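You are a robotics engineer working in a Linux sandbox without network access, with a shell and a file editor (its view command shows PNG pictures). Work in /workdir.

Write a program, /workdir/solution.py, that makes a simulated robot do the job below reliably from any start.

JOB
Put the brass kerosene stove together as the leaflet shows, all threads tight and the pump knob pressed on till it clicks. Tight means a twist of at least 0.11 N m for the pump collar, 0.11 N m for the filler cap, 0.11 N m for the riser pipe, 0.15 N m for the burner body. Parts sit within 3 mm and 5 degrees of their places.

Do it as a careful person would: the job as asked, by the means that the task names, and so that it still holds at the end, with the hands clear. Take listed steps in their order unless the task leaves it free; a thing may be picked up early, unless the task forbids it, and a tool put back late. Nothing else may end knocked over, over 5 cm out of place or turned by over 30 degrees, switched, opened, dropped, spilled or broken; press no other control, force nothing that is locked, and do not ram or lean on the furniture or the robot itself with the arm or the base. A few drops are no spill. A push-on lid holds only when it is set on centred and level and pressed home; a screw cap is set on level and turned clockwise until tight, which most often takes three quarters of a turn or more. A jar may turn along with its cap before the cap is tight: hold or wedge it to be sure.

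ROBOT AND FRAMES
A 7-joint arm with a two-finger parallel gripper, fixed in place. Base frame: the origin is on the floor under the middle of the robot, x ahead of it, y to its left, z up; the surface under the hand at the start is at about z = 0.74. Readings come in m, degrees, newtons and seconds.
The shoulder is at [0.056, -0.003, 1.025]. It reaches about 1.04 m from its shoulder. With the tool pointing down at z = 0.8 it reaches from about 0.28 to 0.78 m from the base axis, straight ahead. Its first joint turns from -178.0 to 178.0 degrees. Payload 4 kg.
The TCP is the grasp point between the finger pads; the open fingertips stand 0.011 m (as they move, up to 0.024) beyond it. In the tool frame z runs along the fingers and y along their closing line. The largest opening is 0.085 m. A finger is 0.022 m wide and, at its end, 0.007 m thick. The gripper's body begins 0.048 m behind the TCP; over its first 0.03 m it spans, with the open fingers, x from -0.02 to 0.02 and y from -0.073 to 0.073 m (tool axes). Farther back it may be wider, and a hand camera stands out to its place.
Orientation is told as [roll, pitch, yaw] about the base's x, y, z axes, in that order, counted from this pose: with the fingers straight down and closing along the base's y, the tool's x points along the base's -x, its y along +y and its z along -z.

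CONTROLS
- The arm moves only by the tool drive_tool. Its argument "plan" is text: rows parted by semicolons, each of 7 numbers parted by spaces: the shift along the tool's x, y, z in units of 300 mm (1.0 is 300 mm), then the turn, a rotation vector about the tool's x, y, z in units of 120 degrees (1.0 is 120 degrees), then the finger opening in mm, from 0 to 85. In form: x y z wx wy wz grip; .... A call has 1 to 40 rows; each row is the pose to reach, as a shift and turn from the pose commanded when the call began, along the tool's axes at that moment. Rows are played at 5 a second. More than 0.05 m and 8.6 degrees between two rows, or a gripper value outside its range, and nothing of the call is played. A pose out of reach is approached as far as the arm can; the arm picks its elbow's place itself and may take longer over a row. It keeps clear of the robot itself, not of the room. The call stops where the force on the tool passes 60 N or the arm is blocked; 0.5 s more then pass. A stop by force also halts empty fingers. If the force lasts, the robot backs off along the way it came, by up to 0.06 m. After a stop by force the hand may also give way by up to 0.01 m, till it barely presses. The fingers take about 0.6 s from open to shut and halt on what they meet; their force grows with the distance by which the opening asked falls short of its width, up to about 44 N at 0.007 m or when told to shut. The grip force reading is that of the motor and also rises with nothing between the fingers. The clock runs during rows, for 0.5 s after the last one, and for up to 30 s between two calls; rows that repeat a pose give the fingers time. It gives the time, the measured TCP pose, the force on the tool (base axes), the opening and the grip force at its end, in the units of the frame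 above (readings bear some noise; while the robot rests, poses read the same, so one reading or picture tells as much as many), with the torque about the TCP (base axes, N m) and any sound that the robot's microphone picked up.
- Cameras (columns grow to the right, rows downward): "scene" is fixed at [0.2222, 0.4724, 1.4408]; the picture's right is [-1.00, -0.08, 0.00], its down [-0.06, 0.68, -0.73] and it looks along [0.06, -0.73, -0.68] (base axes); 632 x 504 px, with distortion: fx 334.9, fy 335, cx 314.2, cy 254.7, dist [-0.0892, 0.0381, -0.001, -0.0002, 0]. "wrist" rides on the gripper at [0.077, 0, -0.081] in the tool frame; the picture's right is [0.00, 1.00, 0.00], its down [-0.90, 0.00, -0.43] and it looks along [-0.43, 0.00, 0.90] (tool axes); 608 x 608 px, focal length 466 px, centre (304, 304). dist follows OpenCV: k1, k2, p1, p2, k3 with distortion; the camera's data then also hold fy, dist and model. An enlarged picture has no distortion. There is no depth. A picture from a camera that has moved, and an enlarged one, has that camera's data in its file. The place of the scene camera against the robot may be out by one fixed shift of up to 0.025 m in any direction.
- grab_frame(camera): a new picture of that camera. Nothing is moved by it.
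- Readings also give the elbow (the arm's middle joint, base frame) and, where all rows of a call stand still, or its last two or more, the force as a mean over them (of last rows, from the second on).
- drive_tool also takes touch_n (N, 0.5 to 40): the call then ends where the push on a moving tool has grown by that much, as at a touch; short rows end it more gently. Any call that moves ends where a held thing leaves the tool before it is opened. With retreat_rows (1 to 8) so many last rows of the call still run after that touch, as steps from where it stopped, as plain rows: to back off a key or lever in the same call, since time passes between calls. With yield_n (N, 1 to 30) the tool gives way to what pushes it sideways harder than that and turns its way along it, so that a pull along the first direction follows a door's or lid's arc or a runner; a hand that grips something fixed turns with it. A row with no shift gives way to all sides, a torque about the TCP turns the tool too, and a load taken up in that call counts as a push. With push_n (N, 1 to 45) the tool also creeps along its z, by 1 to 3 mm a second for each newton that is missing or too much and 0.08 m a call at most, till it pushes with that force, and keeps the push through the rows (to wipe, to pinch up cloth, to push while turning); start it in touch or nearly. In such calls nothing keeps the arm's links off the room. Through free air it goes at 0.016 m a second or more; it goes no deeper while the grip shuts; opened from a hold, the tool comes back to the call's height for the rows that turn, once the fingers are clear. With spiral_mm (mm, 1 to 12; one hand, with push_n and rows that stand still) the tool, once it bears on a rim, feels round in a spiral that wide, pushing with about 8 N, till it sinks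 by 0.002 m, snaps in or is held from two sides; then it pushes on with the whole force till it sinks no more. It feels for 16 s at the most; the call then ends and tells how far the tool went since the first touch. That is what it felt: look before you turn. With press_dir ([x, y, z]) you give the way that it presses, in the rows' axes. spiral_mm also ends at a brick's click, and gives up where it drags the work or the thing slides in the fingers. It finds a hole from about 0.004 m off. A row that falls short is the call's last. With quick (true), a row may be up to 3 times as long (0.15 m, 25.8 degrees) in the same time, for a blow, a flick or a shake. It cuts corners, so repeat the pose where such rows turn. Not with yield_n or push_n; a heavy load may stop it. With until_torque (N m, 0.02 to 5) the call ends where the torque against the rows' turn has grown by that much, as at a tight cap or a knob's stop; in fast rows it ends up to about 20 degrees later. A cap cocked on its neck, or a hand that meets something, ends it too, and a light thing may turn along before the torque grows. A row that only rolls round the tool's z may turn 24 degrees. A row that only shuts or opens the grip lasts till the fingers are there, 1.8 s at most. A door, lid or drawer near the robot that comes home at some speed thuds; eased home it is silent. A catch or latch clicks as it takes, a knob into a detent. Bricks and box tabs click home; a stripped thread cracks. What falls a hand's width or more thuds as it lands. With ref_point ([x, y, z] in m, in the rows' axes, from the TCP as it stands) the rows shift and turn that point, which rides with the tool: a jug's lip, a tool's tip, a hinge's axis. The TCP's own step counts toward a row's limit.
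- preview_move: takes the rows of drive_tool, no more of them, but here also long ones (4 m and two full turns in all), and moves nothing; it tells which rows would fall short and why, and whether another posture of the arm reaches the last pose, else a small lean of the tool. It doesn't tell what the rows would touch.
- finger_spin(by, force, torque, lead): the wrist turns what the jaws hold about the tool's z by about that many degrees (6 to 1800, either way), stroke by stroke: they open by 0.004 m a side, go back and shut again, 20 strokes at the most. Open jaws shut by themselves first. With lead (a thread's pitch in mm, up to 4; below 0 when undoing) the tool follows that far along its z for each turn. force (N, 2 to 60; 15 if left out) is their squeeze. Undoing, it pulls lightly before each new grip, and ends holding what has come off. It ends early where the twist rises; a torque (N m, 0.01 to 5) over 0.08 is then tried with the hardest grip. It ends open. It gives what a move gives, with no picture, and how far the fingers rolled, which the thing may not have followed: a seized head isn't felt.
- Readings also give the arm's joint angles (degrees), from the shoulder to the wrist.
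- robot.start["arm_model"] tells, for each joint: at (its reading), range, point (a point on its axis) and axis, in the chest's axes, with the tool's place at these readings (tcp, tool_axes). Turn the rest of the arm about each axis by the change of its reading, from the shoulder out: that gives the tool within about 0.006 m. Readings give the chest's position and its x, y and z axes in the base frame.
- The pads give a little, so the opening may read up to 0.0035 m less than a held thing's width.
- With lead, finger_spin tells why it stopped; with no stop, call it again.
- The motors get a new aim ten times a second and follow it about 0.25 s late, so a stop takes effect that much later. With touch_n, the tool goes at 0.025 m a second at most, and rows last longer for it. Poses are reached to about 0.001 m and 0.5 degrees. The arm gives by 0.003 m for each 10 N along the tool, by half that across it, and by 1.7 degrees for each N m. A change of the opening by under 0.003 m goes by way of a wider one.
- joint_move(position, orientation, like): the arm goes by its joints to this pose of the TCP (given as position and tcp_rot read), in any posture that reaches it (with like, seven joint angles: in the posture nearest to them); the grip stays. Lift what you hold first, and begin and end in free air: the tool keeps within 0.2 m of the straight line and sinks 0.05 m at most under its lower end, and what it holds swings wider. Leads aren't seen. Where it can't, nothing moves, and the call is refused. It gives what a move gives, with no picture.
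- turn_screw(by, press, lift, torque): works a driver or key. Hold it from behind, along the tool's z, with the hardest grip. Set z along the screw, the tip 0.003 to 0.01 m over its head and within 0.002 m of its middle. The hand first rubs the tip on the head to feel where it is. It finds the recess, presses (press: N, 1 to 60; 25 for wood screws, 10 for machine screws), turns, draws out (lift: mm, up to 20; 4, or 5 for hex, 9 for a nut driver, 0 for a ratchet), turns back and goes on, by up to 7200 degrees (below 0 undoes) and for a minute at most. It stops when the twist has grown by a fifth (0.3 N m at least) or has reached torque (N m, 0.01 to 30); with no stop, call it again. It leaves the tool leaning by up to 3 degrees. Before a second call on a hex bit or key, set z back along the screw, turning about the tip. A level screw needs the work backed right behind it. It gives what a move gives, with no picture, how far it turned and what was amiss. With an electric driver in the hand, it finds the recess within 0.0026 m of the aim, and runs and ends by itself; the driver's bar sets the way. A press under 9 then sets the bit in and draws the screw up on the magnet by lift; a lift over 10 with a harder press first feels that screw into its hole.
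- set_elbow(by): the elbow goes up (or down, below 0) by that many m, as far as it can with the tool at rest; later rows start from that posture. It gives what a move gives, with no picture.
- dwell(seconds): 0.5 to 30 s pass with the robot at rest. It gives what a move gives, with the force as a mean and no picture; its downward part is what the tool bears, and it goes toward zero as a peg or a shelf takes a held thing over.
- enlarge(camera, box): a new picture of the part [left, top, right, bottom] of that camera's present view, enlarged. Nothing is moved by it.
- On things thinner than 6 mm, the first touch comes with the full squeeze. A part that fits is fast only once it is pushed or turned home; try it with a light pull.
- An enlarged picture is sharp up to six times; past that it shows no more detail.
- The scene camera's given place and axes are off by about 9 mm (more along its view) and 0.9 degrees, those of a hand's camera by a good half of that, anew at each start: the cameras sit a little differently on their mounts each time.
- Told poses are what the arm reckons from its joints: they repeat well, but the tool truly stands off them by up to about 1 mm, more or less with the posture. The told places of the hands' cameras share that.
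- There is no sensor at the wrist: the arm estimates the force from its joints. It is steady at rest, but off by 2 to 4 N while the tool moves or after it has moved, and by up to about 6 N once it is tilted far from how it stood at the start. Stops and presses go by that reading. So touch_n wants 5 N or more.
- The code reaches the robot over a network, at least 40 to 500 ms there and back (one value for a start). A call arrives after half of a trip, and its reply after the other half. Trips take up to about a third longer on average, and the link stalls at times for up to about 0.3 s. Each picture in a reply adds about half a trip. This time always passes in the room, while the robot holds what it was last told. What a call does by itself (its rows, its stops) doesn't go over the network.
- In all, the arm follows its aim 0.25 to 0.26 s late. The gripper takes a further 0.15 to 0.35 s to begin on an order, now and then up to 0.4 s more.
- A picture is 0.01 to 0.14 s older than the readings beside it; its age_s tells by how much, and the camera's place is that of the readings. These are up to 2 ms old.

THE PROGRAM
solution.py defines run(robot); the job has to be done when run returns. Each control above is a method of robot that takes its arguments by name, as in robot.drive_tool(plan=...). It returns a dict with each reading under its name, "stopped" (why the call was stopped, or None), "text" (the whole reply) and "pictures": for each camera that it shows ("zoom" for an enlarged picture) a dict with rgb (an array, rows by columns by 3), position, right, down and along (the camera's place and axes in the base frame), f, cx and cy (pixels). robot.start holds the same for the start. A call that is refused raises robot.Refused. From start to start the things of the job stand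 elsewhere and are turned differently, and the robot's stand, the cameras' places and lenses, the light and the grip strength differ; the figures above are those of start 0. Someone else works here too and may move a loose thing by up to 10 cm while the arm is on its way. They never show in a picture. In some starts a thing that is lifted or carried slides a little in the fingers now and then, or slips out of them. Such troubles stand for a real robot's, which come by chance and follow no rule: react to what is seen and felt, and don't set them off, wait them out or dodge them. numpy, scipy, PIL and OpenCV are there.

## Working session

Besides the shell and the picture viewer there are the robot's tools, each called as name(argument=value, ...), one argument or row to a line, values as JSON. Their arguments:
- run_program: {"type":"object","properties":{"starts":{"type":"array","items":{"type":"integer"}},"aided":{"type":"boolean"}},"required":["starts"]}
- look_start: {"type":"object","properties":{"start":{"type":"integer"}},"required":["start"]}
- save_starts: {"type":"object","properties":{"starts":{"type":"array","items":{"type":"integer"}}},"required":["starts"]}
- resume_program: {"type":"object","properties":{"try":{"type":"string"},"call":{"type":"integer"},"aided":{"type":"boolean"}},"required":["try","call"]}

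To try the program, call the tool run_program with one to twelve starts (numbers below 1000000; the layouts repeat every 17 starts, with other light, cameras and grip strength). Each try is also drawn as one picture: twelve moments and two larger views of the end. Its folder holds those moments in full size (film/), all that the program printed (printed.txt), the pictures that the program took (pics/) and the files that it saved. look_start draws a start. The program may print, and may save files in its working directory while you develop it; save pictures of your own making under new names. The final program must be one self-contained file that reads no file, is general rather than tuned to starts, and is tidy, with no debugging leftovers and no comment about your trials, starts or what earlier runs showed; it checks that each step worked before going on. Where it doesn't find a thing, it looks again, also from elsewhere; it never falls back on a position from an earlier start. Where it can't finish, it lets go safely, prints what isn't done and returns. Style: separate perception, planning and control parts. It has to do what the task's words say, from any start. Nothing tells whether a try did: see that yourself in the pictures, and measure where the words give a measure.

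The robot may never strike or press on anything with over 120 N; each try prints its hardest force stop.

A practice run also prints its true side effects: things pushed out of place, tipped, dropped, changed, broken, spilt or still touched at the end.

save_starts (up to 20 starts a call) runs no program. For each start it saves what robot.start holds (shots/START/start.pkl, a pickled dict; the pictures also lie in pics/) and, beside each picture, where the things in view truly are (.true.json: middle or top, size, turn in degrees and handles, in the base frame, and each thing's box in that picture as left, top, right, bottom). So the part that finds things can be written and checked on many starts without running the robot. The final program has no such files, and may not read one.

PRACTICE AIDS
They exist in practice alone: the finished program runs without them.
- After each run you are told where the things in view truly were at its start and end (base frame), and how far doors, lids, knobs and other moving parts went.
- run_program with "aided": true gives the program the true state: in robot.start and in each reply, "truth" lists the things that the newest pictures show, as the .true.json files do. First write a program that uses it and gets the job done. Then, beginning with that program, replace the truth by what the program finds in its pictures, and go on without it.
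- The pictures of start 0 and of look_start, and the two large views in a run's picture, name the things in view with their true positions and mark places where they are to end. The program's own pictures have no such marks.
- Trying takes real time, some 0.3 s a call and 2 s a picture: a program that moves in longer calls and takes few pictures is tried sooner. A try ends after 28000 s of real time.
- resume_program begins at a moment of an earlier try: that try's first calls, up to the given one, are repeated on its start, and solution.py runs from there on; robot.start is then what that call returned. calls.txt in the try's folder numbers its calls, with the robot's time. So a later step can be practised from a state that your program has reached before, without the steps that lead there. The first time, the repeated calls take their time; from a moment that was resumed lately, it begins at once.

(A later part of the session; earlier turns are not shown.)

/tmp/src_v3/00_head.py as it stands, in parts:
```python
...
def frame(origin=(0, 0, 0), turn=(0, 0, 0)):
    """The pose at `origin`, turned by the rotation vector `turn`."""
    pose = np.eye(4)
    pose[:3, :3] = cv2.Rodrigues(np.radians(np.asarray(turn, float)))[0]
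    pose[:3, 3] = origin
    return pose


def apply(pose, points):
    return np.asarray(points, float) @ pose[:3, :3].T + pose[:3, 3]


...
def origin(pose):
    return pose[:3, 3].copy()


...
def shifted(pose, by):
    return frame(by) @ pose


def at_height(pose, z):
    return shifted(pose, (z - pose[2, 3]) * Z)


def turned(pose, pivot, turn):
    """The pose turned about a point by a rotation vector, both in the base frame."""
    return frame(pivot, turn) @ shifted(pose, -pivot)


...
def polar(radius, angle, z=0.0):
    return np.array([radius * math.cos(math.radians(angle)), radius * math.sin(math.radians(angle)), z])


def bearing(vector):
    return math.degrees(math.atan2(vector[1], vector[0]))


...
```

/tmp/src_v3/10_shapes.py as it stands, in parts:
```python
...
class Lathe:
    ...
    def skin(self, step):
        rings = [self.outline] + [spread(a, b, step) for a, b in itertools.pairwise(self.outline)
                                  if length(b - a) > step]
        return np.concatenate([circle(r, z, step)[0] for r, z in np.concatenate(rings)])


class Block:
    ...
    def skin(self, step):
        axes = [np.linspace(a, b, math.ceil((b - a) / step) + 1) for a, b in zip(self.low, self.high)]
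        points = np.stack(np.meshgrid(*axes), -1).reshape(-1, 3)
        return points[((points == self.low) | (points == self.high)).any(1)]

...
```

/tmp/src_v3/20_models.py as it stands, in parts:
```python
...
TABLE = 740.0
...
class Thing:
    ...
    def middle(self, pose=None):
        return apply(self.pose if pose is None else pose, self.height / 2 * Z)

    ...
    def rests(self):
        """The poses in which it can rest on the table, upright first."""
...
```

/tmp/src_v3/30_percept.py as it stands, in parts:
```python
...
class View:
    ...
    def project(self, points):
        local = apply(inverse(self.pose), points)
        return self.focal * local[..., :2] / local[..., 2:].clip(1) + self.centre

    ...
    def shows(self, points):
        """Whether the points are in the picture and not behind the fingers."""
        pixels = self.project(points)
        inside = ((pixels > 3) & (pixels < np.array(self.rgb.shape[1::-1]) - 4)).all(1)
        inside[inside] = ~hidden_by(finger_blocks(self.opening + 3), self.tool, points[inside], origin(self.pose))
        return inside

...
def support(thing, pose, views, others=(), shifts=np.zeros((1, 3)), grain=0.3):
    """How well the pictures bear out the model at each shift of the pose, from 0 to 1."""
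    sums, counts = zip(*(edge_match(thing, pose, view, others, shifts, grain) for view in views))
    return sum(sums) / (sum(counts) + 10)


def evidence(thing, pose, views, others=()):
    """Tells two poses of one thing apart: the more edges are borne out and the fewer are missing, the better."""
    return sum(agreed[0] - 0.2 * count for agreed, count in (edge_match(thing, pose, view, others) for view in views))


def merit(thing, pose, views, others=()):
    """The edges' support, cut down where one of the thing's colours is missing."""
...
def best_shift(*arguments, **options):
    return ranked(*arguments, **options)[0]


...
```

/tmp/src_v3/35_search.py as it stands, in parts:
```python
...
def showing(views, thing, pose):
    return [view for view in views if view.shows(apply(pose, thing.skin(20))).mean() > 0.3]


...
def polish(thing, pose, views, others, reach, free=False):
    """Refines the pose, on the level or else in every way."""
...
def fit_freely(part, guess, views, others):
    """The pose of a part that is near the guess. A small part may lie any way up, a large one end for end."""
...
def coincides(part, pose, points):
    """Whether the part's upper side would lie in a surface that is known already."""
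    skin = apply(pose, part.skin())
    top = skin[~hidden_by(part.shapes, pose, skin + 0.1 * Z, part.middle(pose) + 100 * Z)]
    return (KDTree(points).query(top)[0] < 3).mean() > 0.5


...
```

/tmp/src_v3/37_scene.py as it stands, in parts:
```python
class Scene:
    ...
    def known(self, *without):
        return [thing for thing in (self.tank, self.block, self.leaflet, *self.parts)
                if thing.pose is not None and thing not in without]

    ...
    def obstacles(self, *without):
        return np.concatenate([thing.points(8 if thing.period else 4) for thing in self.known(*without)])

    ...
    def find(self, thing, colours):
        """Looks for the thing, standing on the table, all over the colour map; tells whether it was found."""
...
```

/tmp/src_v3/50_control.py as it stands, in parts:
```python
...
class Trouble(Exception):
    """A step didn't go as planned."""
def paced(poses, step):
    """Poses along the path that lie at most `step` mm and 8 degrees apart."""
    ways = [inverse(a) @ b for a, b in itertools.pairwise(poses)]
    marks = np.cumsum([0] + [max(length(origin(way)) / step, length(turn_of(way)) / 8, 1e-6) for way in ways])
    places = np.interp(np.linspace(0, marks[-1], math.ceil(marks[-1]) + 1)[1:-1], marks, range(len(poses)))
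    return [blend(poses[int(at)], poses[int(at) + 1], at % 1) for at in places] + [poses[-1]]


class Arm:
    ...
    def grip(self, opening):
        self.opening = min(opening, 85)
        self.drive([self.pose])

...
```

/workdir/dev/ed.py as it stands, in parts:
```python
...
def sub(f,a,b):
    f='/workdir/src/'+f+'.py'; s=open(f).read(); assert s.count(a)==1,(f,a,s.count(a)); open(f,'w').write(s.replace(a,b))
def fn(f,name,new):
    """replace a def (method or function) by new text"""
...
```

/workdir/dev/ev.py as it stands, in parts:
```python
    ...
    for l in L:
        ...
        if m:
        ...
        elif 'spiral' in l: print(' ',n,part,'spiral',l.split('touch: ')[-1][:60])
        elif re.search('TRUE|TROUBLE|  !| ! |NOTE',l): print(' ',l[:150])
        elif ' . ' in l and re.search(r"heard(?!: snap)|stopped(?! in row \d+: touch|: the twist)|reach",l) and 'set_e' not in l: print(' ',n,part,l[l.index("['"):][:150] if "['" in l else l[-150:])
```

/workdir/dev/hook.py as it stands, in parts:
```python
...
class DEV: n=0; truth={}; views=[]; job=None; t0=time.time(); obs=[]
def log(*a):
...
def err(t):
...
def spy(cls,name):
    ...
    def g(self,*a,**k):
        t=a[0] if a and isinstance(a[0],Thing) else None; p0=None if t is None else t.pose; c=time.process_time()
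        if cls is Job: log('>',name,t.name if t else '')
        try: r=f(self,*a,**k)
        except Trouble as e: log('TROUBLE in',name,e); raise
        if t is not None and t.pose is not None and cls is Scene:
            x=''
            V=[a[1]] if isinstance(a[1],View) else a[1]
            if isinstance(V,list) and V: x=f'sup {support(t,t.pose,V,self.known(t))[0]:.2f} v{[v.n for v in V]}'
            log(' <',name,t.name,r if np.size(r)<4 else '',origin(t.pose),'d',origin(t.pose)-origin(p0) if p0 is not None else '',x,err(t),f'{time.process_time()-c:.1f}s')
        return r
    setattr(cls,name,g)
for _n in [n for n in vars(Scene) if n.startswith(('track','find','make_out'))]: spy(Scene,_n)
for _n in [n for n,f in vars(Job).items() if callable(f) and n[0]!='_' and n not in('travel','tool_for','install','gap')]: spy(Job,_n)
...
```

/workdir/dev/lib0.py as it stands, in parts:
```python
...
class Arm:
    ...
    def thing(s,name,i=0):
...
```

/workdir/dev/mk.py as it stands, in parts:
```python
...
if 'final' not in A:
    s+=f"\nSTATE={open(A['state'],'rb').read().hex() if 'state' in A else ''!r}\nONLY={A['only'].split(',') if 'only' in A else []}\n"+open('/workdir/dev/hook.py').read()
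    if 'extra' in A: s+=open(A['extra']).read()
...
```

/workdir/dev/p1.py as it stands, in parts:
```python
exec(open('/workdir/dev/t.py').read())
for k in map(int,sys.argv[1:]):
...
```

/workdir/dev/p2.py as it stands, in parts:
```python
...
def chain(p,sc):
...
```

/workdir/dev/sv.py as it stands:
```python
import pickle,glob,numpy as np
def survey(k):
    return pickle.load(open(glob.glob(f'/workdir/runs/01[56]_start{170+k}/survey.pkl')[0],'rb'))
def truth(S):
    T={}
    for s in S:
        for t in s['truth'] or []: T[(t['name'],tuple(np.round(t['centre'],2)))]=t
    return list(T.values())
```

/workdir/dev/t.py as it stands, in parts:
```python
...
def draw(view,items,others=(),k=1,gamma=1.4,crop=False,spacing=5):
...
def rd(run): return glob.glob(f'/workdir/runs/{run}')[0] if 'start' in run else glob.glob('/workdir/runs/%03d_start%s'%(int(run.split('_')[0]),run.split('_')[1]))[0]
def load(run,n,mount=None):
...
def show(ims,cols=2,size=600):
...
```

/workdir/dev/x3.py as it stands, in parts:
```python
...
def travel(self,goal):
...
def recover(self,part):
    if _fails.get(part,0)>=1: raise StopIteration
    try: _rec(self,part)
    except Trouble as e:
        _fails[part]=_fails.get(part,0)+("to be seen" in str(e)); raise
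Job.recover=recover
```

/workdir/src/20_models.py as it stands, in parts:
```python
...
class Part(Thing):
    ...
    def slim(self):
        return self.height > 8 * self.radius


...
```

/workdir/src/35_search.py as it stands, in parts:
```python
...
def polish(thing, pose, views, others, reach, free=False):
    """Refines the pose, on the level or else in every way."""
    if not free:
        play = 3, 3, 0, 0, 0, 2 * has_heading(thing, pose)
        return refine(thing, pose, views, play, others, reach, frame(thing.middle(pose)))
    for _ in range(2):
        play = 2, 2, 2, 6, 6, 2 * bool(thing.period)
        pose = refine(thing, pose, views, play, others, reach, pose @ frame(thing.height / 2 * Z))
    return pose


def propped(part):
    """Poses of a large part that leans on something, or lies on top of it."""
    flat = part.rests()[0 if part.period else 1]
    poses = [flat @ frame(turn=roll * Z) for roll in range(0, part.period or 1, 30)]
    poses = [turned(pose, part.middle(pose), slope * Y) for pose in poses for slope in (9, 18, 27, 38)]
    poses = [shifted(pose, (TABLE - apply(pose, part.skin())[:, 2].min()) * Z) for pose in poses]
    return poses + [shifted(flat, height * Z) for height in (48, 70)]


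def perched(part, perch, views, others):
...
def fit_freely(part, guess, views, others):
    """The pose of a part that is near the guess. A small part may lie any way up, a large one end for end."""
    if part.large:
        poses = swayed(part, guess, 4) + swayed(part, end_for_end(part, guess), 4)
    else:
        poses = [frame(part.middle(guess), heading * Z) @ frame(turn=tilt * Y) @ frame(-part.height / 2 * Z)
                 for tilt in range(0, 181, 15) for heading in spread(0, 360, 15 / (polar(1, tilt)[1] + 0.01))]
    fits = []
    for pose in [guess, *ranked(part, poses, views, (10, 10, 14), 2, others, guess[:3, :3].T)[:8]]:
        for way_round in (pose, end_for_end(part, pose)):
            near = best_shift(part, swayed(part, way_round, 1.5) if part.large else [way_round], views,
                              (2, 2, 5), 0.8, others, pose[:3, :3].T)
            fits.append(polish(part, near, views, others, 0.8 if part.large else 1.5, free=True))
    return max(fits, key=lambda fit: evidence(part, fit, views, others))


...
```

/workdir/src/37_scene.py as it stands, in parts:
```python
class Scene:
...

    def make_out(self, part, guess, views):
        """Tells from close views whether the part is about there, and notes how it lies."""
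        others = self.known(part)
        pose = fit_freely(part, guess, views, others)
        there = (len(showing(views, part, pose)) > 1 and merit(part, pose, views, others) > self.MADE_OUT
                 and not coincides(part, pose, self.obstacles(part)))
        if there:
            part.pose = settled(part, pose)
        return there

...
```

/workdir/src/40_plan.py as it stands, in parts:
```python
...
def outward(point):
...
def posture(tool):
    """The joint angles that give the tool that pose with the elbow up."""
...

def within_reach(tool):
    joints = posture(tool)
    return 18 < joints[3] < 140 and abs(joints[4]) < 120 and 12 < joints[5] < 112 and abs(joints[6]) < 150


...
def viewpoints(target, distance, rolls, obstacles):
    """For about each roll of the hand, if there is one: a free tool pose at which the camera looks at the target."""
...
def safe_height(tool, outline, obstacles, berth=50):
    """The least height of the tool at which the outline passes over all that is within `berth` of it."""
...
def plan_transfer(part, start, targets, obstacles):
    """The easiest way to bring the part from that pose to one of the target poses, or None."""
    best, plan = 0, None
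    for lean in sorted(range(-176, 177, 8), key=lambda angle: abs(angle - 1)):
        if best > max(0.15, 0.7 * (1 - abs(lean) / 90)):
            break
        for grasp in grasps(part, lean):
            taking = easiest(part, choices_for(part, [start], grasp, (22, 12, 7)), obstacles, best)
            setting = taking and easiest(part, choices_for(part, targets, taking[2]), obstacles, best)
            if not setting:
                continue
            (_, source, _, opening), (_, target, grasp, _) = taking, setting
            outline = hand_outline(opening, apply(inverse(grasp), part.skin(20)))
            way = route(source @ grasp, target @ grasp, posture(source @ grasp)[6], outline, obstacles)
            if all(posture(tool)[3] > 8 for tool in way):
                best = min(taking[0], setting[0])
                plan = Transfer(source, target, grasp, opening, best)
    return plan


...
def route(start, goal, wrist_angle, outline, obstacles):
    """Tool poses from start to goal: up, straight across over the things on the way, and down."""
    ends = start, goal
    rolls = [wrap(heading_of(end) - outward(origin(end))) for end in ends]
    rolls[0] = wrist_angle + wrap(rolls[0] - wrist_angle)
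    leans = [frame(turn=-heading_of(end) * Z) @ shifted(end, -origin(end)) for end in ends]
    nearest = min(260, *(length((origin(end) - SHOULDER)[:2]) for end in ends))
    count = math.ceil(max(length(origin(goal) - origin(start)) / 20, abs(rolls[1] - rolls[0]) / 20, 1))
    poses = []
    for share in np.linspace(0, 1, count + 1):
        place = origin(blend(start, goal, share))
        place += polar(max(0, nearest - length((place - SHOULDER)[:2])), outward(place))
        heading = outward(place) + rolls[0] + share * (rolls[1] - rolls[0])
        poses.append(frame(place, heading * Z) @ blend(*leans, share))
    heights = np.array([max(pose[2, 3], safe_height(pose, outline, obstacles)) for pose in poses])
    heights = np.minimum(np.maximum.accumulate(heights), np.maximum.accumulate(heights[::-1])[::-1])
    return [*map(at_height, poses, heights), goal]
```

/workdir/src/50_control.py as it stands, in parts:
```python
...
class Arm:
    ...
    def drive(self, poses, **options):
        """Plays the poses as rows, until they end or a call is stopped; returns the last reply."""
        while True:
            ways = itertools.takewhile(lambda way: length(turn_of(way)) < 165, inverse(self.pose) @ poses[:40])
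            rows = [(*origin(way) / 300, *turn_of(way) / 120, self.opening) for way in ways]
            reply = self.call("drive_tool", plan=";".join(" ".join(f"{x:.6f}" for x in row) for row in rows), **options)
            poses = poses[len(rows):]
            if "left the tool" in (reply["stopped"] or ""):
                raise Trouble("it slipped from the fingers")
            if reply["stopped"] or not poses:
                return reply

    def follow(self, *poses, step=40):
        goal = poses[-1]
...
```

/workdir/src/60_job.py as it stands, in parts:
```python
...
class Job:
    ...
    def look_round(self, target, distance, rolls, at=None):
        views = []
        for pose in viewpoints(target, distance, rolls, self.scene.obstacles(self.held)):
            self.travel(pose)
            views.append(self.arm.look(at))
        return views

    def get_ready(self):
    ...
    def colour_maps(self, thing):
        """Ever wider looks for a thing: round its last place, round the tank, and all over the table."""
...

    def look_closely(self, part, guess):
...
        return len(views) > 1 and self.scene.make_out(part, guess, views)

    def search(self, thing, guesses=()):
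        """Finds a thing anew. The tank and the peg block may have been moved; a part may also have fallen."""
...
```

View /workdir/view/a.png

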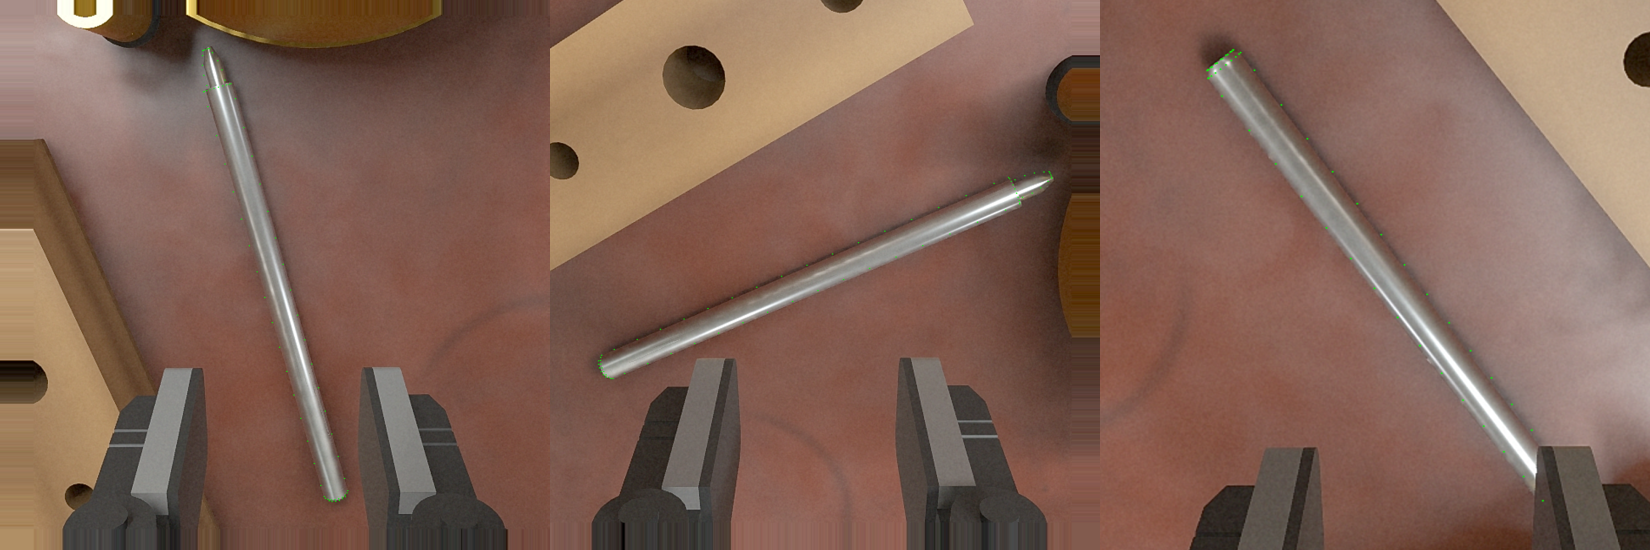

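```bash
cd /workdir && export OMP_NUM_THREADS=1 && cat > /tmp/e.py <<'EOF'
import sys; sys.path.append('/workdir/dev')
from ed import *
sub('35_search','''    return max(fits, key=lambda fit: evidence(part, fit, views, others))
''','''    best = max(fits, key=lambda fit: evidence(part, fit, views, others))
    usual = polish(part, best_shift(part, [usual_rest(part, best)], views, 2, 0.4, others), views, others, 0.8)
    return usual if 1.15 * evidence(part, usual, views, others) > evidence(part, best, views, others) else best


def usual_rest(part, pose):
    """About that pose, but lying flat on the table if the part is slim, and else standing on it."""
    rest = frame(turn=bearing(pose[:3, 0 if part.period else 2]) * Z) @ part.rests()[1 if part.slim else 0]
    return shifted(rest, (part.middle(pose) - part.middle(rest)) * (1, 1, 0))
''')
fn('35_search','settled','')
fn('35_search','propped','''
def propped(part):
    """Poses of a large part that leans on something, or lies on top of it."""
    flat, slopes = part.rests()[0 if part.period else 1], (9, 18, 27, 38) + (52, 68) * part.slim
    poses = [flat @ frame(turn=roll * Z) for roll in range(0, part.period or 1, 30)]
    poses = [turned(pose, part.middle(pose), -slope * Y) for pose in poses for slope in slopes]
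    poses = [shifted(pose, (TABLE - apply(pose, part.skin())[:, 2].min()) * Z) for pose in poses]
    return poses + [shifted(flat, height * Z) for height in (48, 70)]
''')
sub('20_models','return self.height > 8 * self.radius','return bool(self.height > 8 * self.radius)')
fn('37_scene','make_out','''
    def make_out(self, part, guess, views):
        """How the part lies, going by close views of about that pose: the merit and the pose."""
        others = self.known(part)
        pose = fit_freely(part, guess, views, others)
        if len(showing(views, part, pose)) < 2 or coincides(part, pose, self.obstacles(part)):
            return 0, pose
        return max(merit(part, pose, views, others), support(part, pose, views, others)[0] - 0.15), pose
''')
fn('60_job','look_closely','''
    def look_closely(self, part, guess):
        bounds = part.middle(guess) + (part.extent + 10) * np.array([X, Y, Z, -X, -Y, -Z])
        views = self.look_round(part.middle(guess), 260, (-80, 0, 80), bounds)
        return self.scene.make_out(part, guess, views) if views else (0, guess)
''')
fn('60_job','search','''
    def search_part(self, part, guesses):
        """Looks closely at one likely place after another, until the part is clearly seen; tells whether it is."""
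        scene, best = self.scene, (self.scene.MADE_OUT, None)
        suspects = (pose for colours in self.colour_maps(part) for pose in scene.suspects(part, colours)[:3])
        for guess in itertools.chain(guesses, suspects):
            best = max(best, self.look_closely(part, guess), key=lambda match: match[0])
            if best[0] > scene.FOUND:
                break
        if best[1] is not None:
            part.pose = best[1]
        return best[1] is not None

    def search(self, thing, guesses=()):
        """Finds a thing anew. The tank and the peg block may have been moved; a part may also have fallen."""
        if thing in self.scene.parts:
            found = self.search_part(thing, guesses)
        else:
            found = any(self.scene.find(thing, colours) for colours in self.colour_maps(thing))
        if not found:
            raise Trouble(f"the {thing.name} isn't to be seen")
''')
sub('60_job','''        views = []
        for pose in viewpoints(target, distance, rolls, self.scene.obstacles(self.held)):
            self.travel(pose)
''','''        views = []
        for pose in viewpoints(target, distance, rolls, self.scene.obstacles(self.held)):
            self.travel(pose)
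            if not self.held and self.arm.opening < 85:
                self.arm.grip(85)
''')
fn('40_plan','within_reach','''
def within_reach(tool, spare=1.0):
    """Whether the arm can take that pose, with that share of the usual margin to its joints' ends."""
    _, _, _, elbow, twist, bend, roll = np.abs(posture(tool))
    return (3 + 15 * spare < elbow < 145 - 5 * spare and twist < 165 - 45 * spare
            and 12 * spare < bend < 117 - 5 * spare and roll < 175 - 25 * spare)


def relaxed(tool):
    """The pose with the fingertips swung outward as far as it takes to spare a stretched arm or a bent wrist."""
    for _ in range(10):
        joints = posture(tool)
        if joints[3] > 15 and joints[5] < 112:
            break
        tool = turned(tool, origin(tool), polar(4, outward(origin(tool)) - 90))
    return tool
''')
sub('40_plan','all(posture(tool)[3] > 8 for tool in way)','all(within_reach(tool, spare=0.3) for tool in way)')
sub('40_plan','''    heights = np.array([max(pose[2, 3], safe_height(pose, outline, obstacles)) for pose in poses])
    heights = np.minimum(np.maximum.accumulate(heights), np.maximum.accumulate(heights[::-1])[::-1])
    return [*map(at_height, poses, heights), goal]
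''','''    for _ in range(2):
        heights = np.array([max(pose[2, 3], safe_height(pose, outline, obstacles)) for pose in poses])
        heights = np.minimum(np.maximum.accumulate(heights), np.maximum.accumulate(heights[::-1])[::-1])
        poses = [relaxed(at_height(pose, height)) for pose, height in zip(poses, heights)]
    return [*poses, goal]
''')
sub('50_control','''            if reply["stopped"] or not poses:
                return reply
''','''            if reply["stopped"] or not poses:
                return reply
            poses[:1] = paced([self.pose, poses[0]], 25)
''')
s=open('dev/hook.py').read()
s=s.replace("        if t is not None and t.pose is not None and cls is Scene:","""        if name=='make_out':
            t.pose=r[1]; log(' < make_out',t.name,f'{r[0]:.2f}',t.middle().round(),err(t),[v.n for v in a[2]]); t.pose=p0; pickle.dump((a[1],r[1],[v.n for v in a[2]],self.parts.index(t)),open(f'm{DEV.n:04d}.pkl','wb'))
        elif t is not None and t.pose is not None and cls is Scene:""")
s=s.replace("except Trouble as e: log('TROUBLE in',name,e); raise","""except Trouble as e:
            if not hasattr(e,'told'): log('TROUBLE in',name,e); e.told=1
            raise""")
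open('dev/hook.py','w').write(s)
s=open('dev/ev.py').read().replace("re.search('TRUE|TROUBLE|  !| ! |NOTE',l)","re.search('TRUE|TROUBLE|  !| ! |NOTE|make_out',l) and 'aim injected' not in l").replace('heard(?!: snap)','heard(?!: snap|: thud)'); open('dev/ev.py','w').write(s)
EOF
python3 /tmp/e.py; (timeout 570 python3 dev/p1.py $(seq 0 16) | grep NONE;  timeout 400 python3 dev/p2.py real 2 6 10 | grep -E "NONE|LOOP" ) & SEL="1:2 2:2 11:2 2:9 6:6 6:2 11:9 2:0 2:7 10:7" python3 dev/d3.py 26_1 26_2 26_11 26_6 26_10; wait; python3 dev/mk.py extra=dev/x3.py
```

```text
1:2 pump rod t91 z7: rank 0 merits [0.51, 0.32] 42s | t92>92 err [0. 1. 0.] m 0.62/0.62 4s
2:0 filler cap t180 z10: rank 0 merits [0.77, 0.41, 0.36] 8s | t179>180 err [ 0. -1. -0.] m 0.58/0.58 5s
2:2 pump rod t91 z7: rank None merits [] 35s | t0>5 err [ 7.  1. -2.] m 0.00/0.20 3s
2:7 flame cap t180 z12: rank 0 merits [0.74, 0.29, 0.28] 7s | t179>179 err [ 0. -1.  1.] m 0.61/0.61 5s
2:9 pump knob t71 z12: rank 0 merits [0.29, 0.29, 0.26] 10s | t72>72 err [ 2. -1.  3.] m 0.19/0.19 4s
11:2 pump rod t91 z7: rank 1 merits [0.01, 0.36] 29s | t90>92 err [ 1. -1.  0.] m 0.48/0.48 5s
11:9 pump knob t180 z13: rank 0 merits [0.65, 0.32, 0.25] 14s | t179>180 err [ 1. -1.  1.] m 0.79/0.79 4s
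6:2 pump rod t0 z114: rank 0 merits [0.47, 0.43, 0.31] 37s | t0>0 err [1. 0. 0.] m 0.41/0.72 4s
6:6 burner thimble t90 z12: rank 0 merits [0.34, 0.25, 0.24] 7s | t1>19 err [3. 1. 2.] m 0.35/0.35 3s
10:7 flame cap t180 z12: rank 0 merits [0.78, 0.3, 0.26] 7s | t179>180 err [ 1.  0. -0.] m 0.62/0.62 4s
```

run_program(
  starts=[21,23,26,28],
  aided=true,
)

```text
start 21: the program ran to its end; ended at 2224 s after 670 calls; force stops 0; side effects: none; picture: runs/028_start21/film.png
truly, at the start (base frame, m): stove tank middle [0.558, 0.236, 0.803], turned 141.0 degrees; pump rod middle [0.424, 0.383, 0.79], turned -57.0 degrees; spirit cup middle [0.531, 0.041, 0.747], turned -28.0 degrees; burner thimble middle [0.892, 0.043, 0.748], turned 52.0 degrees; flame cap middle [0.228, 0.472, 0.752], turned 152.0 degrees; wind shield middle [0.291, 0.329, 0.765], turned 73.0 degrees; stove leg middle [0.399, 0.421, 0.835], turned -57.0 degrees; stove leg middle [0.375, 0.459, 0.835], turned -57.0 degrees; stove leg middle [0.35, 0.496, 0.835], turned -57.0 degrees; pan ring middle [0.802, 0.161, 0.75], turned 132.0 degrees; filler cap middle [0.633, 0.397, 0.75], turned -102.0 degrees; riser pipe middle [0.449, 0.346, 0.809], turned -57.0 degrees; pump collar middle [0.709, -0.064, 0.748], turned 126.0 degrees; burner body middle [0.644, -0.001, 0.761], turned 111.0 degrees; pump knob middle [0.607, 0.082, 0.753], turned -133.0 degrees
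truly, at the end (base frame, m): stove tank middle [0.559, 0.236, 0.803], turned 142.0 degrees; spirit cup middle [0.552, 0.227, 0.867], turned -17.0 degrees; burner thimble middle [0.73, 0.133, 0.752], turned 39.0 degrees; flame cap middle [0.553, 0.227, 0.908], turned 125.0 degrees; wind shield middle [0.553, 0.228, 0.895], turned 34.0 degrees; stove leg middle [0.61, 0.301, 0.851], turned -4.0 degrees; stove leg middle [0.458, 0.241, 0.851], turned -88.0 degrees; stove leg middle [0.586, 0.139, 0.851], turned 117.0 degrees; pan ring middle [0.558, 0.235, 0.937], turned 141.0 degrees; filler cap middle [0.609, 0.218, 0.826], turned -109.0 degrees; riser pipe middle [0.552, 0.227, 0.844], turned -122.0 degrees; pump collar middle [0.53, 0.281, 0.863], turned 175.0 degrees; burner body middle [0.552, 0.227, 0.885], turned 103.0 degrees; pump knob middle [0.53, 0.282, 0.9], turned -34.0 degrees; peg block middle [0.399, 0.421, 0.764], turned 123.0 degrees
Trouble with the filler cap: injected.
Trouble with the riser pipe: injected.
Trouble with the pump rod: injected.
Trouble with the spirit cup: injected.
Trouble with the burner thimble: injected.
Trouble with the burner thimble: the hand can't get at the burner thimble.
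Trouble with the burner thimble: the hand can't get at the burner thimble.
Trouble with the burner thimble: the hand can't get at the burner thimble.
Trouble with the burner thimble: the hand can't get at the burner thimble.
Trouble with the burner thimble: the hand can't get at the burner thimble.
Trouble with the burner thimble: the hand can't get at the burner thimble.
Trouble with the burner thimble: the hand can't get at the burner thimble.
Trouble with the flame cap: injected.
Trouble with the pump knob: injected.
Trouble with the stove leg: injected.
Trouble with the stove leg: it slipped from the fingers.
Trouble with the stove leg: injected.
Trouble with the pan ring: the fingers met something on their way to the pan ring.
The stove is put together.

start 23: the program ran to its end; ended at 1948 s after 560 calls; force stops 0; side effects: none; picture: runs/028_start23/film.png
truly, at the start (base frame, m): stove tank middle [0.324, 0.336, 0.803], turned -42.0 degrees; pump rod middle [0.186, 0.528, 0.79], turned -18.0 degrees; spirit cup middle [0.493, 0.389, 0.747], turned 142.0 degrees; burner thimble middle [0.433, 0.103, 0.748], turned 38.0 degrees; flame cap middle [0.073, 0.409, 0.752], turned -48.0 degrees; wind shield middle [0.355, 0.571, 0.765], turned -159.0 degrees; stove leg middle [0.144, 0.542, 0.835], turned -18.0 degrees; stove leg middle [0.101, 0.556, 0.835], turned -18.0 degrees; stove leg middle [0.058, 0.57, 0.835], turned -18.0 degrees; pan ring middle [0.759, 0.335, 0.75], turned -160.0 degrees; filler cap middle [0.474, 0.265, 0.75], turned -167.0 degrees; riser pipe middle [0.229, 0.513, 0.809], turned -18.0 degrees; pump collar middle [0.489, 0.095, 0.748], turned -50.0 degrees; burner body middle [0.602, 0.112, 0.761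], turned -122.0 degrees; pump knob middle [0.365, 0.127, 0.753], turned 62.0 degrees
truly, at the end (base frame, m): stove tank middle [0.325, 0.335, 0.803], turned -41.0 degrees; spirit cup middle [0.333, 0.344, 0.867], turned 163.0 degrees; burner thimble middle [0.411, 0.232, 0.748], turned 35.0 degrees; flame cap middle [0.333, 0.344, 0.908], turned -70.0 degrees; wind shield middle [0.333, 0.344, 0.895], turned -170.0 degrees; stove leg middle [0.27, 0.273, 0.851], turned -63.0 degrees; stove leg middle [0.425, 0.325, 0.851], turned 64.0 degrees; stove leg middle [0.302, 0.433, 0.851], turned -51.0 degrees; pan ring middle [0.326, 0.337, 0.937], turned -41.0 degrees; filler cap middle [0.275, 0.355, 0.826], turned -117.0 degrees; pump collar middle [0.351, 0.289, 0.863], turned -9.0 degrees; burner body middle [0.332, 0.344, 0.885], turned 4.0 degrees; pump knob middle [0.351, 0.288, 0.9], turned 112.0 degrees
Trouble with the burner body: injected.
Trouble with the burner thimble: the hand can't get at the burner thimble.
Trouble with the burner thimble: the hand can't get at the burner thimble.
Trouble with the burner thimble: the hand can't get at the burner thimble.
Trouble with the burner thimble: the hand can't get at the burner thimble.
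Trouble with the burner thimble: the hand can't get at the burner thimble.
Trouble with the burner thimble: the hand can't get at the burner thimble.
Trouble with the burner thimble: the hand can't get at the burner thimble.
Trouble with the burner thimble: the hand can't get at the burner thimble.
Trouble with the flame cap: injected.
Trouble with the pump knob: injected.
Trouble with the stove leg: injected.
Trouble with the stove leg: injected.
The stove is put together.

start 26: the program ran to its end; ended at 2445 s after 854 calls; force stops 0; side effects: none; picture: runs/028_start26/film.png
truly, at the start (base frame, m): stove tank middle [0.33, -0.191, 0.803], turned 93.0 degrees; pump rod middle [0.399, 0.025, 0.79], turned -87.0 degrees; spirit cup middle [0.364, -0.363, 0.747], turned 2.0 degrees; burner thimble middle [0.511, -0.177, 0.748], turned 44.0 degrees; flame cap middle [0.488, 0.134, 0.752], turned -135.0 degrees; wind shield middle [0.255, 0.079, 0.765], turned 165.0 degrees; stove leg middle [0.397, 0.07, 0.835], turned -87.0 degrees; stove leg middle [0.395, 0.115, 0.835], turned -87.0 degrees; stove leg middle [0.393, 0.16, 0.835], turned -87.0 degrees; pan ring middle [0.575, -0.493, 0.75], turned -143.0 degrees; filler cap middle [0.289, -0.572, 0.75], turned -106.0 degrees; riser pipe middle [0.4, -0.02, 0.809], turned -87.0 degrees; pump collar middle [0.291, -0.379, 0.748], turned 13.0 degrees; burner body middle [0.226, -0.412, 0.761], turned 167.0 degrees; pump knob middle [0.355, -0.502, 0.753], turned 132.0 degrees
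truly, at the end (base frame, m): stove tank middle [0.329, -0.191, 0.803], turned 93.0 degrees; spirit cup middle [0.38, -0.378, 0.747], turned -6.0 degrees; burner thimble middle [0.511, -0.177, 0.748], turned 44.0 degrees; flame cap middle [0.488, 0.134, 0.752], turned -135.0 degrees; wind shield middle [0.255, 0.079, 0.765], turned 165.0 degrees; stove leg middle [0.411, -0.187, 0.851], turned -128.0 degrees; stove leg middle [0.266, -0.112, 0.851], turned -128.0 degrees; stove leg middle [0.274, -0.275, 0.851], turned -157.0 degrees; pan ring middle [0.507, -0.427, 0.75], turned -149.0 degrees; filler cap middle [0.349, -0.24, 0.826], turned -170.0 degrees; riser pipe middle [0.318, -0.191, 0.844], turned -97.0 degrees; pump collar middle [0.344, -0.14, 0.863], turned 48.0 degrees; burner body middle [0.226, -0.412, 0.761], turned 167.0 degrees; pump knob middle [0.344, -0.139, 0.9], turned 162.0 degrees
Trouble with the filler cap: injected.
Trouble with the pump rod: injected.
Trouble with the spirit cup: injected.
Trouble with the spirit cup: the spirit cup won't stand up.
Trouble with the spirit cup: it slipped from the fingers.
Trouble with the spirit cup: the spirit cup won't stand up.
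Trouble with the spirit cup: the spirit cup won't stand up.
Trouble with the spirit cup: it slipped from the fingers.
Trouble with the spirit cup: the spirit cup won't stand up.
Trouble with the spirit cup: the spirit cup won't stand up.
Trouble with the pump knob: injected.
Trouble with the pan ring: it slipped from the fingers.
Trouble with the pan ring: the pan ring isn't to be seen.
The stove is put together.

start 28: the program ran to its end; ended at 1317 s after 455 calls; force stops 0; side effects: none; picture: runs/028_start28/film.png
truly, at the start (base frame, m): stove tank middle [0.456, -0.128, 0.803], turned 116.0 degrees; pump rod middle [0.437, 0.107, 0.79], turned -96.0 degrees; spirit cup middle [0.37, -0.314, 0.747], turned 157.0 degrees; burner thimble middle [0.463, -0.362, 0.748], turned -133.0 degrees; flame cap middle [0.315, 0.075, 0.752], turned -163.0 degrees; wind shield middle [0.585, 0.092, 0.765], turned 177.0 degrees; stove leg middle [0.441, 0.152, 0.835], turned -96.0 degrees; stove leg middle [0.446, 0.197, 0.835], turned -96.0 degrees; stove leg middle [0.451, 0.242, 0.835], turned -96.0 degrees; pan ring middle [0.611, -0.476, 0.75], turned -3.0 degrees; filler cap middle [0.304, -0.414, 0.75], turned 28.0 degrees; riser pipe middle [0.432, 0.063, 0.809], turned -96.0 degrees; pump collar middle [0.451, -0.528, 0.748], turned -140.0 degrees; burner body middle [0.553, -0.297, 0.761], turned 13.0 degrees; pump knob middle [0.286, -0.132, 0.753], turned 175.0 degrees; peg block middle [0.441, 0.152, 0.764], turned 84.0 degrees
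truly, at the end (base frame, m): stove tank middle [0.456, -0.128, 0.803], turned 115.0 degrees; spirit cup middle [0.446, -0.133, 0.867], turned -169.0 degrees; flame cap middle [0.447, -0.133, 0.908], turned 162.0 degrees; wind shield middle [0.446, -0.132, 0.895], turned 157.0 degrees; stove leg middle [0.53, -0.082, 0.829], turned -159.0 degrees; stove leg middle [0.368, -0.08, 0.851], turned -135.0 degrees; stove leg middle [0.438, -0.227, 0.851], turned -165.0 degrees; pan ring middle [0.611, -0.476, 0.75], turned -3.0 degrees; filler cap middle [0.493, -0.166, 0.826], turned 65.0 degrees; riser pipe middle [0.446, -0.133, 0.844], turned -134.0 degrees; pump collar middle [0.45, -0.075, 0.863], turned -104.0 degrees; burner body middle [0.446, -0.133, 0.885], turned 4.0 degrees; pump knob middle [0.45, -0.075, 0.9], turned 130.0 degrees
Trouble with the filler cap: injected.
Trouble with the spirit cup: injected.
Trouble with the burner body: injected.
Trouble with the wind shield: injected.
Trouble with the stove leg: injected.
Trouble with the stove leg: the stove leg doesn't go onto its seat.
Trouble with the stove leg: there is no place to put the stove leg down.
Trouble with the stove leg: there is no place to put the stove leg down.
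Trouble with the stove leg: there is no place to put the stove leg down.
Trouble with the stove leg: there is no place to put the stove leg down.
Trouble with the stove leg: there is no place to put the stove leg down.
Trouble with the stove leg: there is no place to put the stove leg down.
The stove is put together.
```

```bash
cd /workdir; python3 dev/ev.py 28 | grep -v "TRUE MOVE\|NOTE injected" | awk '!/make_out/ || $0 ~ / 0\.[0-4][0-9] /' | sed 's/ \[[0-9, ]*\]$//' | awk '{k=$0; sub(/^ *[0-9]+/,"",k); if(!(k in s)) print; s[k]=1}' | cut -c1-140
```

```text
## 028_start21 rolled
  2 ! the robot refused joint_move: it found no way there; nothing moved
  128 < make_out riser pipe 0.32 [531. 289. 807.] err [81.9 -56.8 -1.6] tilt 29.8/0
  137 <  riser pipe False [458.1 241.7 799.] d [0. 0. 0.] sup 0.06 err [9.3 -104.4 -41.5] tilt 179.6/0
  330 TROUBLE in approach the hand can't get at the burner thimble
  378 NOTE GAVE UP burner thimble
  379 NOTE [([0.729, 0.132, 0.751], 18)]
  380 burner thimble ['out of reach, approached as far as the arm can: row 8 (row 8: joint 4 at its end (1 is at the shoulder); short by 0.0
  440 wind shield spiral [0.0006, 0.0005, -0.0036]', 'stopped in row 5: it sank and b
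  516 stove leg ['stopped in row 6: the held thing left the tool']
  516 TROUBLE in grasp it slipped from the fingers
  637 TROUBLE in grasp the fingers met something on their way to the pan ring
## 028_start23 rolled
  219 < make_out burner thimble 0.49 [565. 499. 748.] err [132.2 395.8 0.5] tilt 102.3/0
  227 < make_out burner thimble 0.49 [565. 499. 747.] err [131.8 396.1 -0.5] tilt 103.4/0
  236 < make_out burner thimble 0.47 [565. 498. 747.] err [132.5 395.4 -0.7] tilt 103.9/0
  244 < make_out burner thimble 0.46 [566. 498. 746.] err [132.8 394.9 -1.7] tilt 103.9/0
  252 < make_out burner thimble 0.47 [566. 498. 747.] err [132.9 394.7 -1.5] tilt 103.2/0
  262 < make_out burner thimble 0.47 [567. 496. 746.] err [134.1 393.5 -1.7] tilt 103.2/0
  271 < make_out burner thimble 0.43 [568. 496. 747.] err [135.2 392.6 -1.3] tilt 102.9/0
  303 NOTE [([0.433, 0.103, 0.748], 0)]
  304 burner thimble ['out of reach, approached as far as the arm can: row 6 (row 6: joint 4 at its end (1 is at the shoulder); short by 0.0
  389 <  pump knob d [5.8 3.7 0.] sup 0.36 err [71.8 -19.7 0.5] tilt 0.0/0
  510 < held stove leg d [-1.7 3.9 -2.9] sup 0.55 err [-2.2 3.8 -1.6] tilt 0.1/0
  516 stove leg spiral [-0.0003, 0.0017, -0.035]', 'stopped in row 5: it sank and b
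  520 < seated stove leg False [422.6 329.1 760.2] d [0. 0. 0.] sup 0.56 err [-2.8 4.5 -1.8] tilt 0.4/0
## 028_start26 rolled
  104 filler cap spiral [0.0009, -0.0038, -0.0056]', 'stopped in row 5: it sank and 
  222 < make_out spirit cup 0.00 [310. -189. 747.] err [11.6 175.1 0.5] tilt 0.0/180
  311 TROUBLE in fetch the spirit cup won't stand up
  326 spirit cup ['stopped in row 6: the held thing left the tool']
  525 spirit cup ['stopped in row 7: the held thing left the tool']
  699 NOTE GAVE UP spirit cup
  700 NOTE [([0.389, -0.371, 0.747], 180)]
  808 pan ring ['stopped in row 9: the held thing left the tool']
  808 TROUBLE in aim it slipped from the fingers
  851 TROUBLE in search the pan ring isn't to be seen
  851 NOTE GAVE UP pan ring
  852 NOTE [([0.507, -0.427, 0.75], 0)]
## 028_start28 rolled
  216 < make_out burner body 0.24 [447. -136. 869.] err [-12.1 165.9 111.6] tilt 28.7/63
  244 burner body spiral [-0.0004, 0.0003, 0.0001]', 'stopped in row 5: it sank and b
  333 wind shield spiral [-0.0003, 0.0018, -0.0035]', 'stopped in row 5: it sank and 
  391 < held stove leg d [1.7 -4.9 -2.8] sup 0.62 err [1.6 -5.2 -2.5] tilt 0.5/0
  395 stove leg spiral [-0.0029, 0.0008, -0.0025]']
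  397 stove leg spiral [-0.0028, 0.0005, -0.0024]']
  402 < held stove leg d [1. -5.9 0.] sup 0.63 err [2.5 -11.1 -7.4] tilt 0.7/2
  413 TROUBLE in insert the stove leg doesn't go onto its seat
  413 TROUBLE in put_aside there is no place to put the stove leg down
  413 NOTE GAVE UP stove leg
  414 NOTE [([0.53, -0.084, 0.919], 5), ([0.446, 0.197, 0.835], 0), ([0.451, 0.241, 0.835], 0)]
```

```bash
cd /workdir && export OMP_NUM_THREADS=1; grep -h "< find\|^[0-9]* mount" runs/028_start23/log.txt | sed 's/  */ /g' | cut -c1-120; cat > /tmp/q.py <<'EOF'
exec(open('/workdir/dev/t.py').read())
d=rd('28_23'); ns=sorted(int(f[-8:-4]) for f in glob.glob(d+'/v*.pkl')); M=load('28_23',219).mount
V=[load('28_23',n,M) for n in ns[:11]]; I=[]
for c in ((433,103,748),(565,499,748)):
    c=np.array(c,float); k=0
    for v in V:
        if v.shows(c[None])[0] and k<4: k+=1; I.append(cv2.getRectSubPix(v.rgb[:,:,::-1].copy(),(100,100),tuple(v.project(c))))
I=[cv2.resize(i,None,fx=4,fy=4) for i in I]+[draw(load('28_23',219),[]),draw(V[2],[]),draw(V[3],[]),draw(load('28_23',389),[])]
show(I,4,380)
EOF
python3 /tmp/q.py
```

```text
24 < find leaflet True [494.4 666.3 740. ] d err [-11.3 -13.5 -1. ] tilt 0.0/0 1.1s
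24 < find peg block True [142.8 543.8 740. ] d err [-0.2 1.8 0. ] tilt 0.0/0 0.8s
40 < find leaflet True [493.6 665.9 740. ] d [-0.8 -0.4 0. ] err [-12.1 -13.9 -1. ] tilt 0.0/0 0.9s
40 < find peg block True [142.6 543.2 740. ] d [-0.2 -0.7 0. ] err [-0.4 1.2 0. ] tilt 0.0/0 0.7s
40 < find pan ring True [762. 326.3 740. ] d err [-0.2 0.1 0. ] tilt 0.0/0 1.6s
40 < find wind shield True [354.7 572.1 740. ] d err [-0.3 1.1 0. ] tilt 0.0/0 0.6s
40 < find spirit cup True [492.2 390.1 740. ] d err [-0.8 1.1 0.5] tilt 0.0/0 0.7s
40 < find burner body True [601.5 112.5 740. ] d err [-0.5 0.5 0.5] tilt 0.0/0 0.6s
40 < find flame cap True [ 72.1 410.2 740. ] d err [-0.9 1.2 -0.5] tilt 0.0/0 0.4s
40 < find filler cap True [472.9 266.5 740. ] d err [-1.1 1.5 -0.2] tilt 0.0/0 0.5s
40 < find pump collar True [487.9 95.3 740. ] d err [-1.1 0.3 0. ] tilt 0.0/0 0.5s
40 < find pump knob True [431. 103.6 740. ] d err [ 66. -23.4 0.5] tilt 0.0/0 0.4s
40 mount [ 2.2 -1.5 2.6] [ 0. 0.1 -0.4]
```

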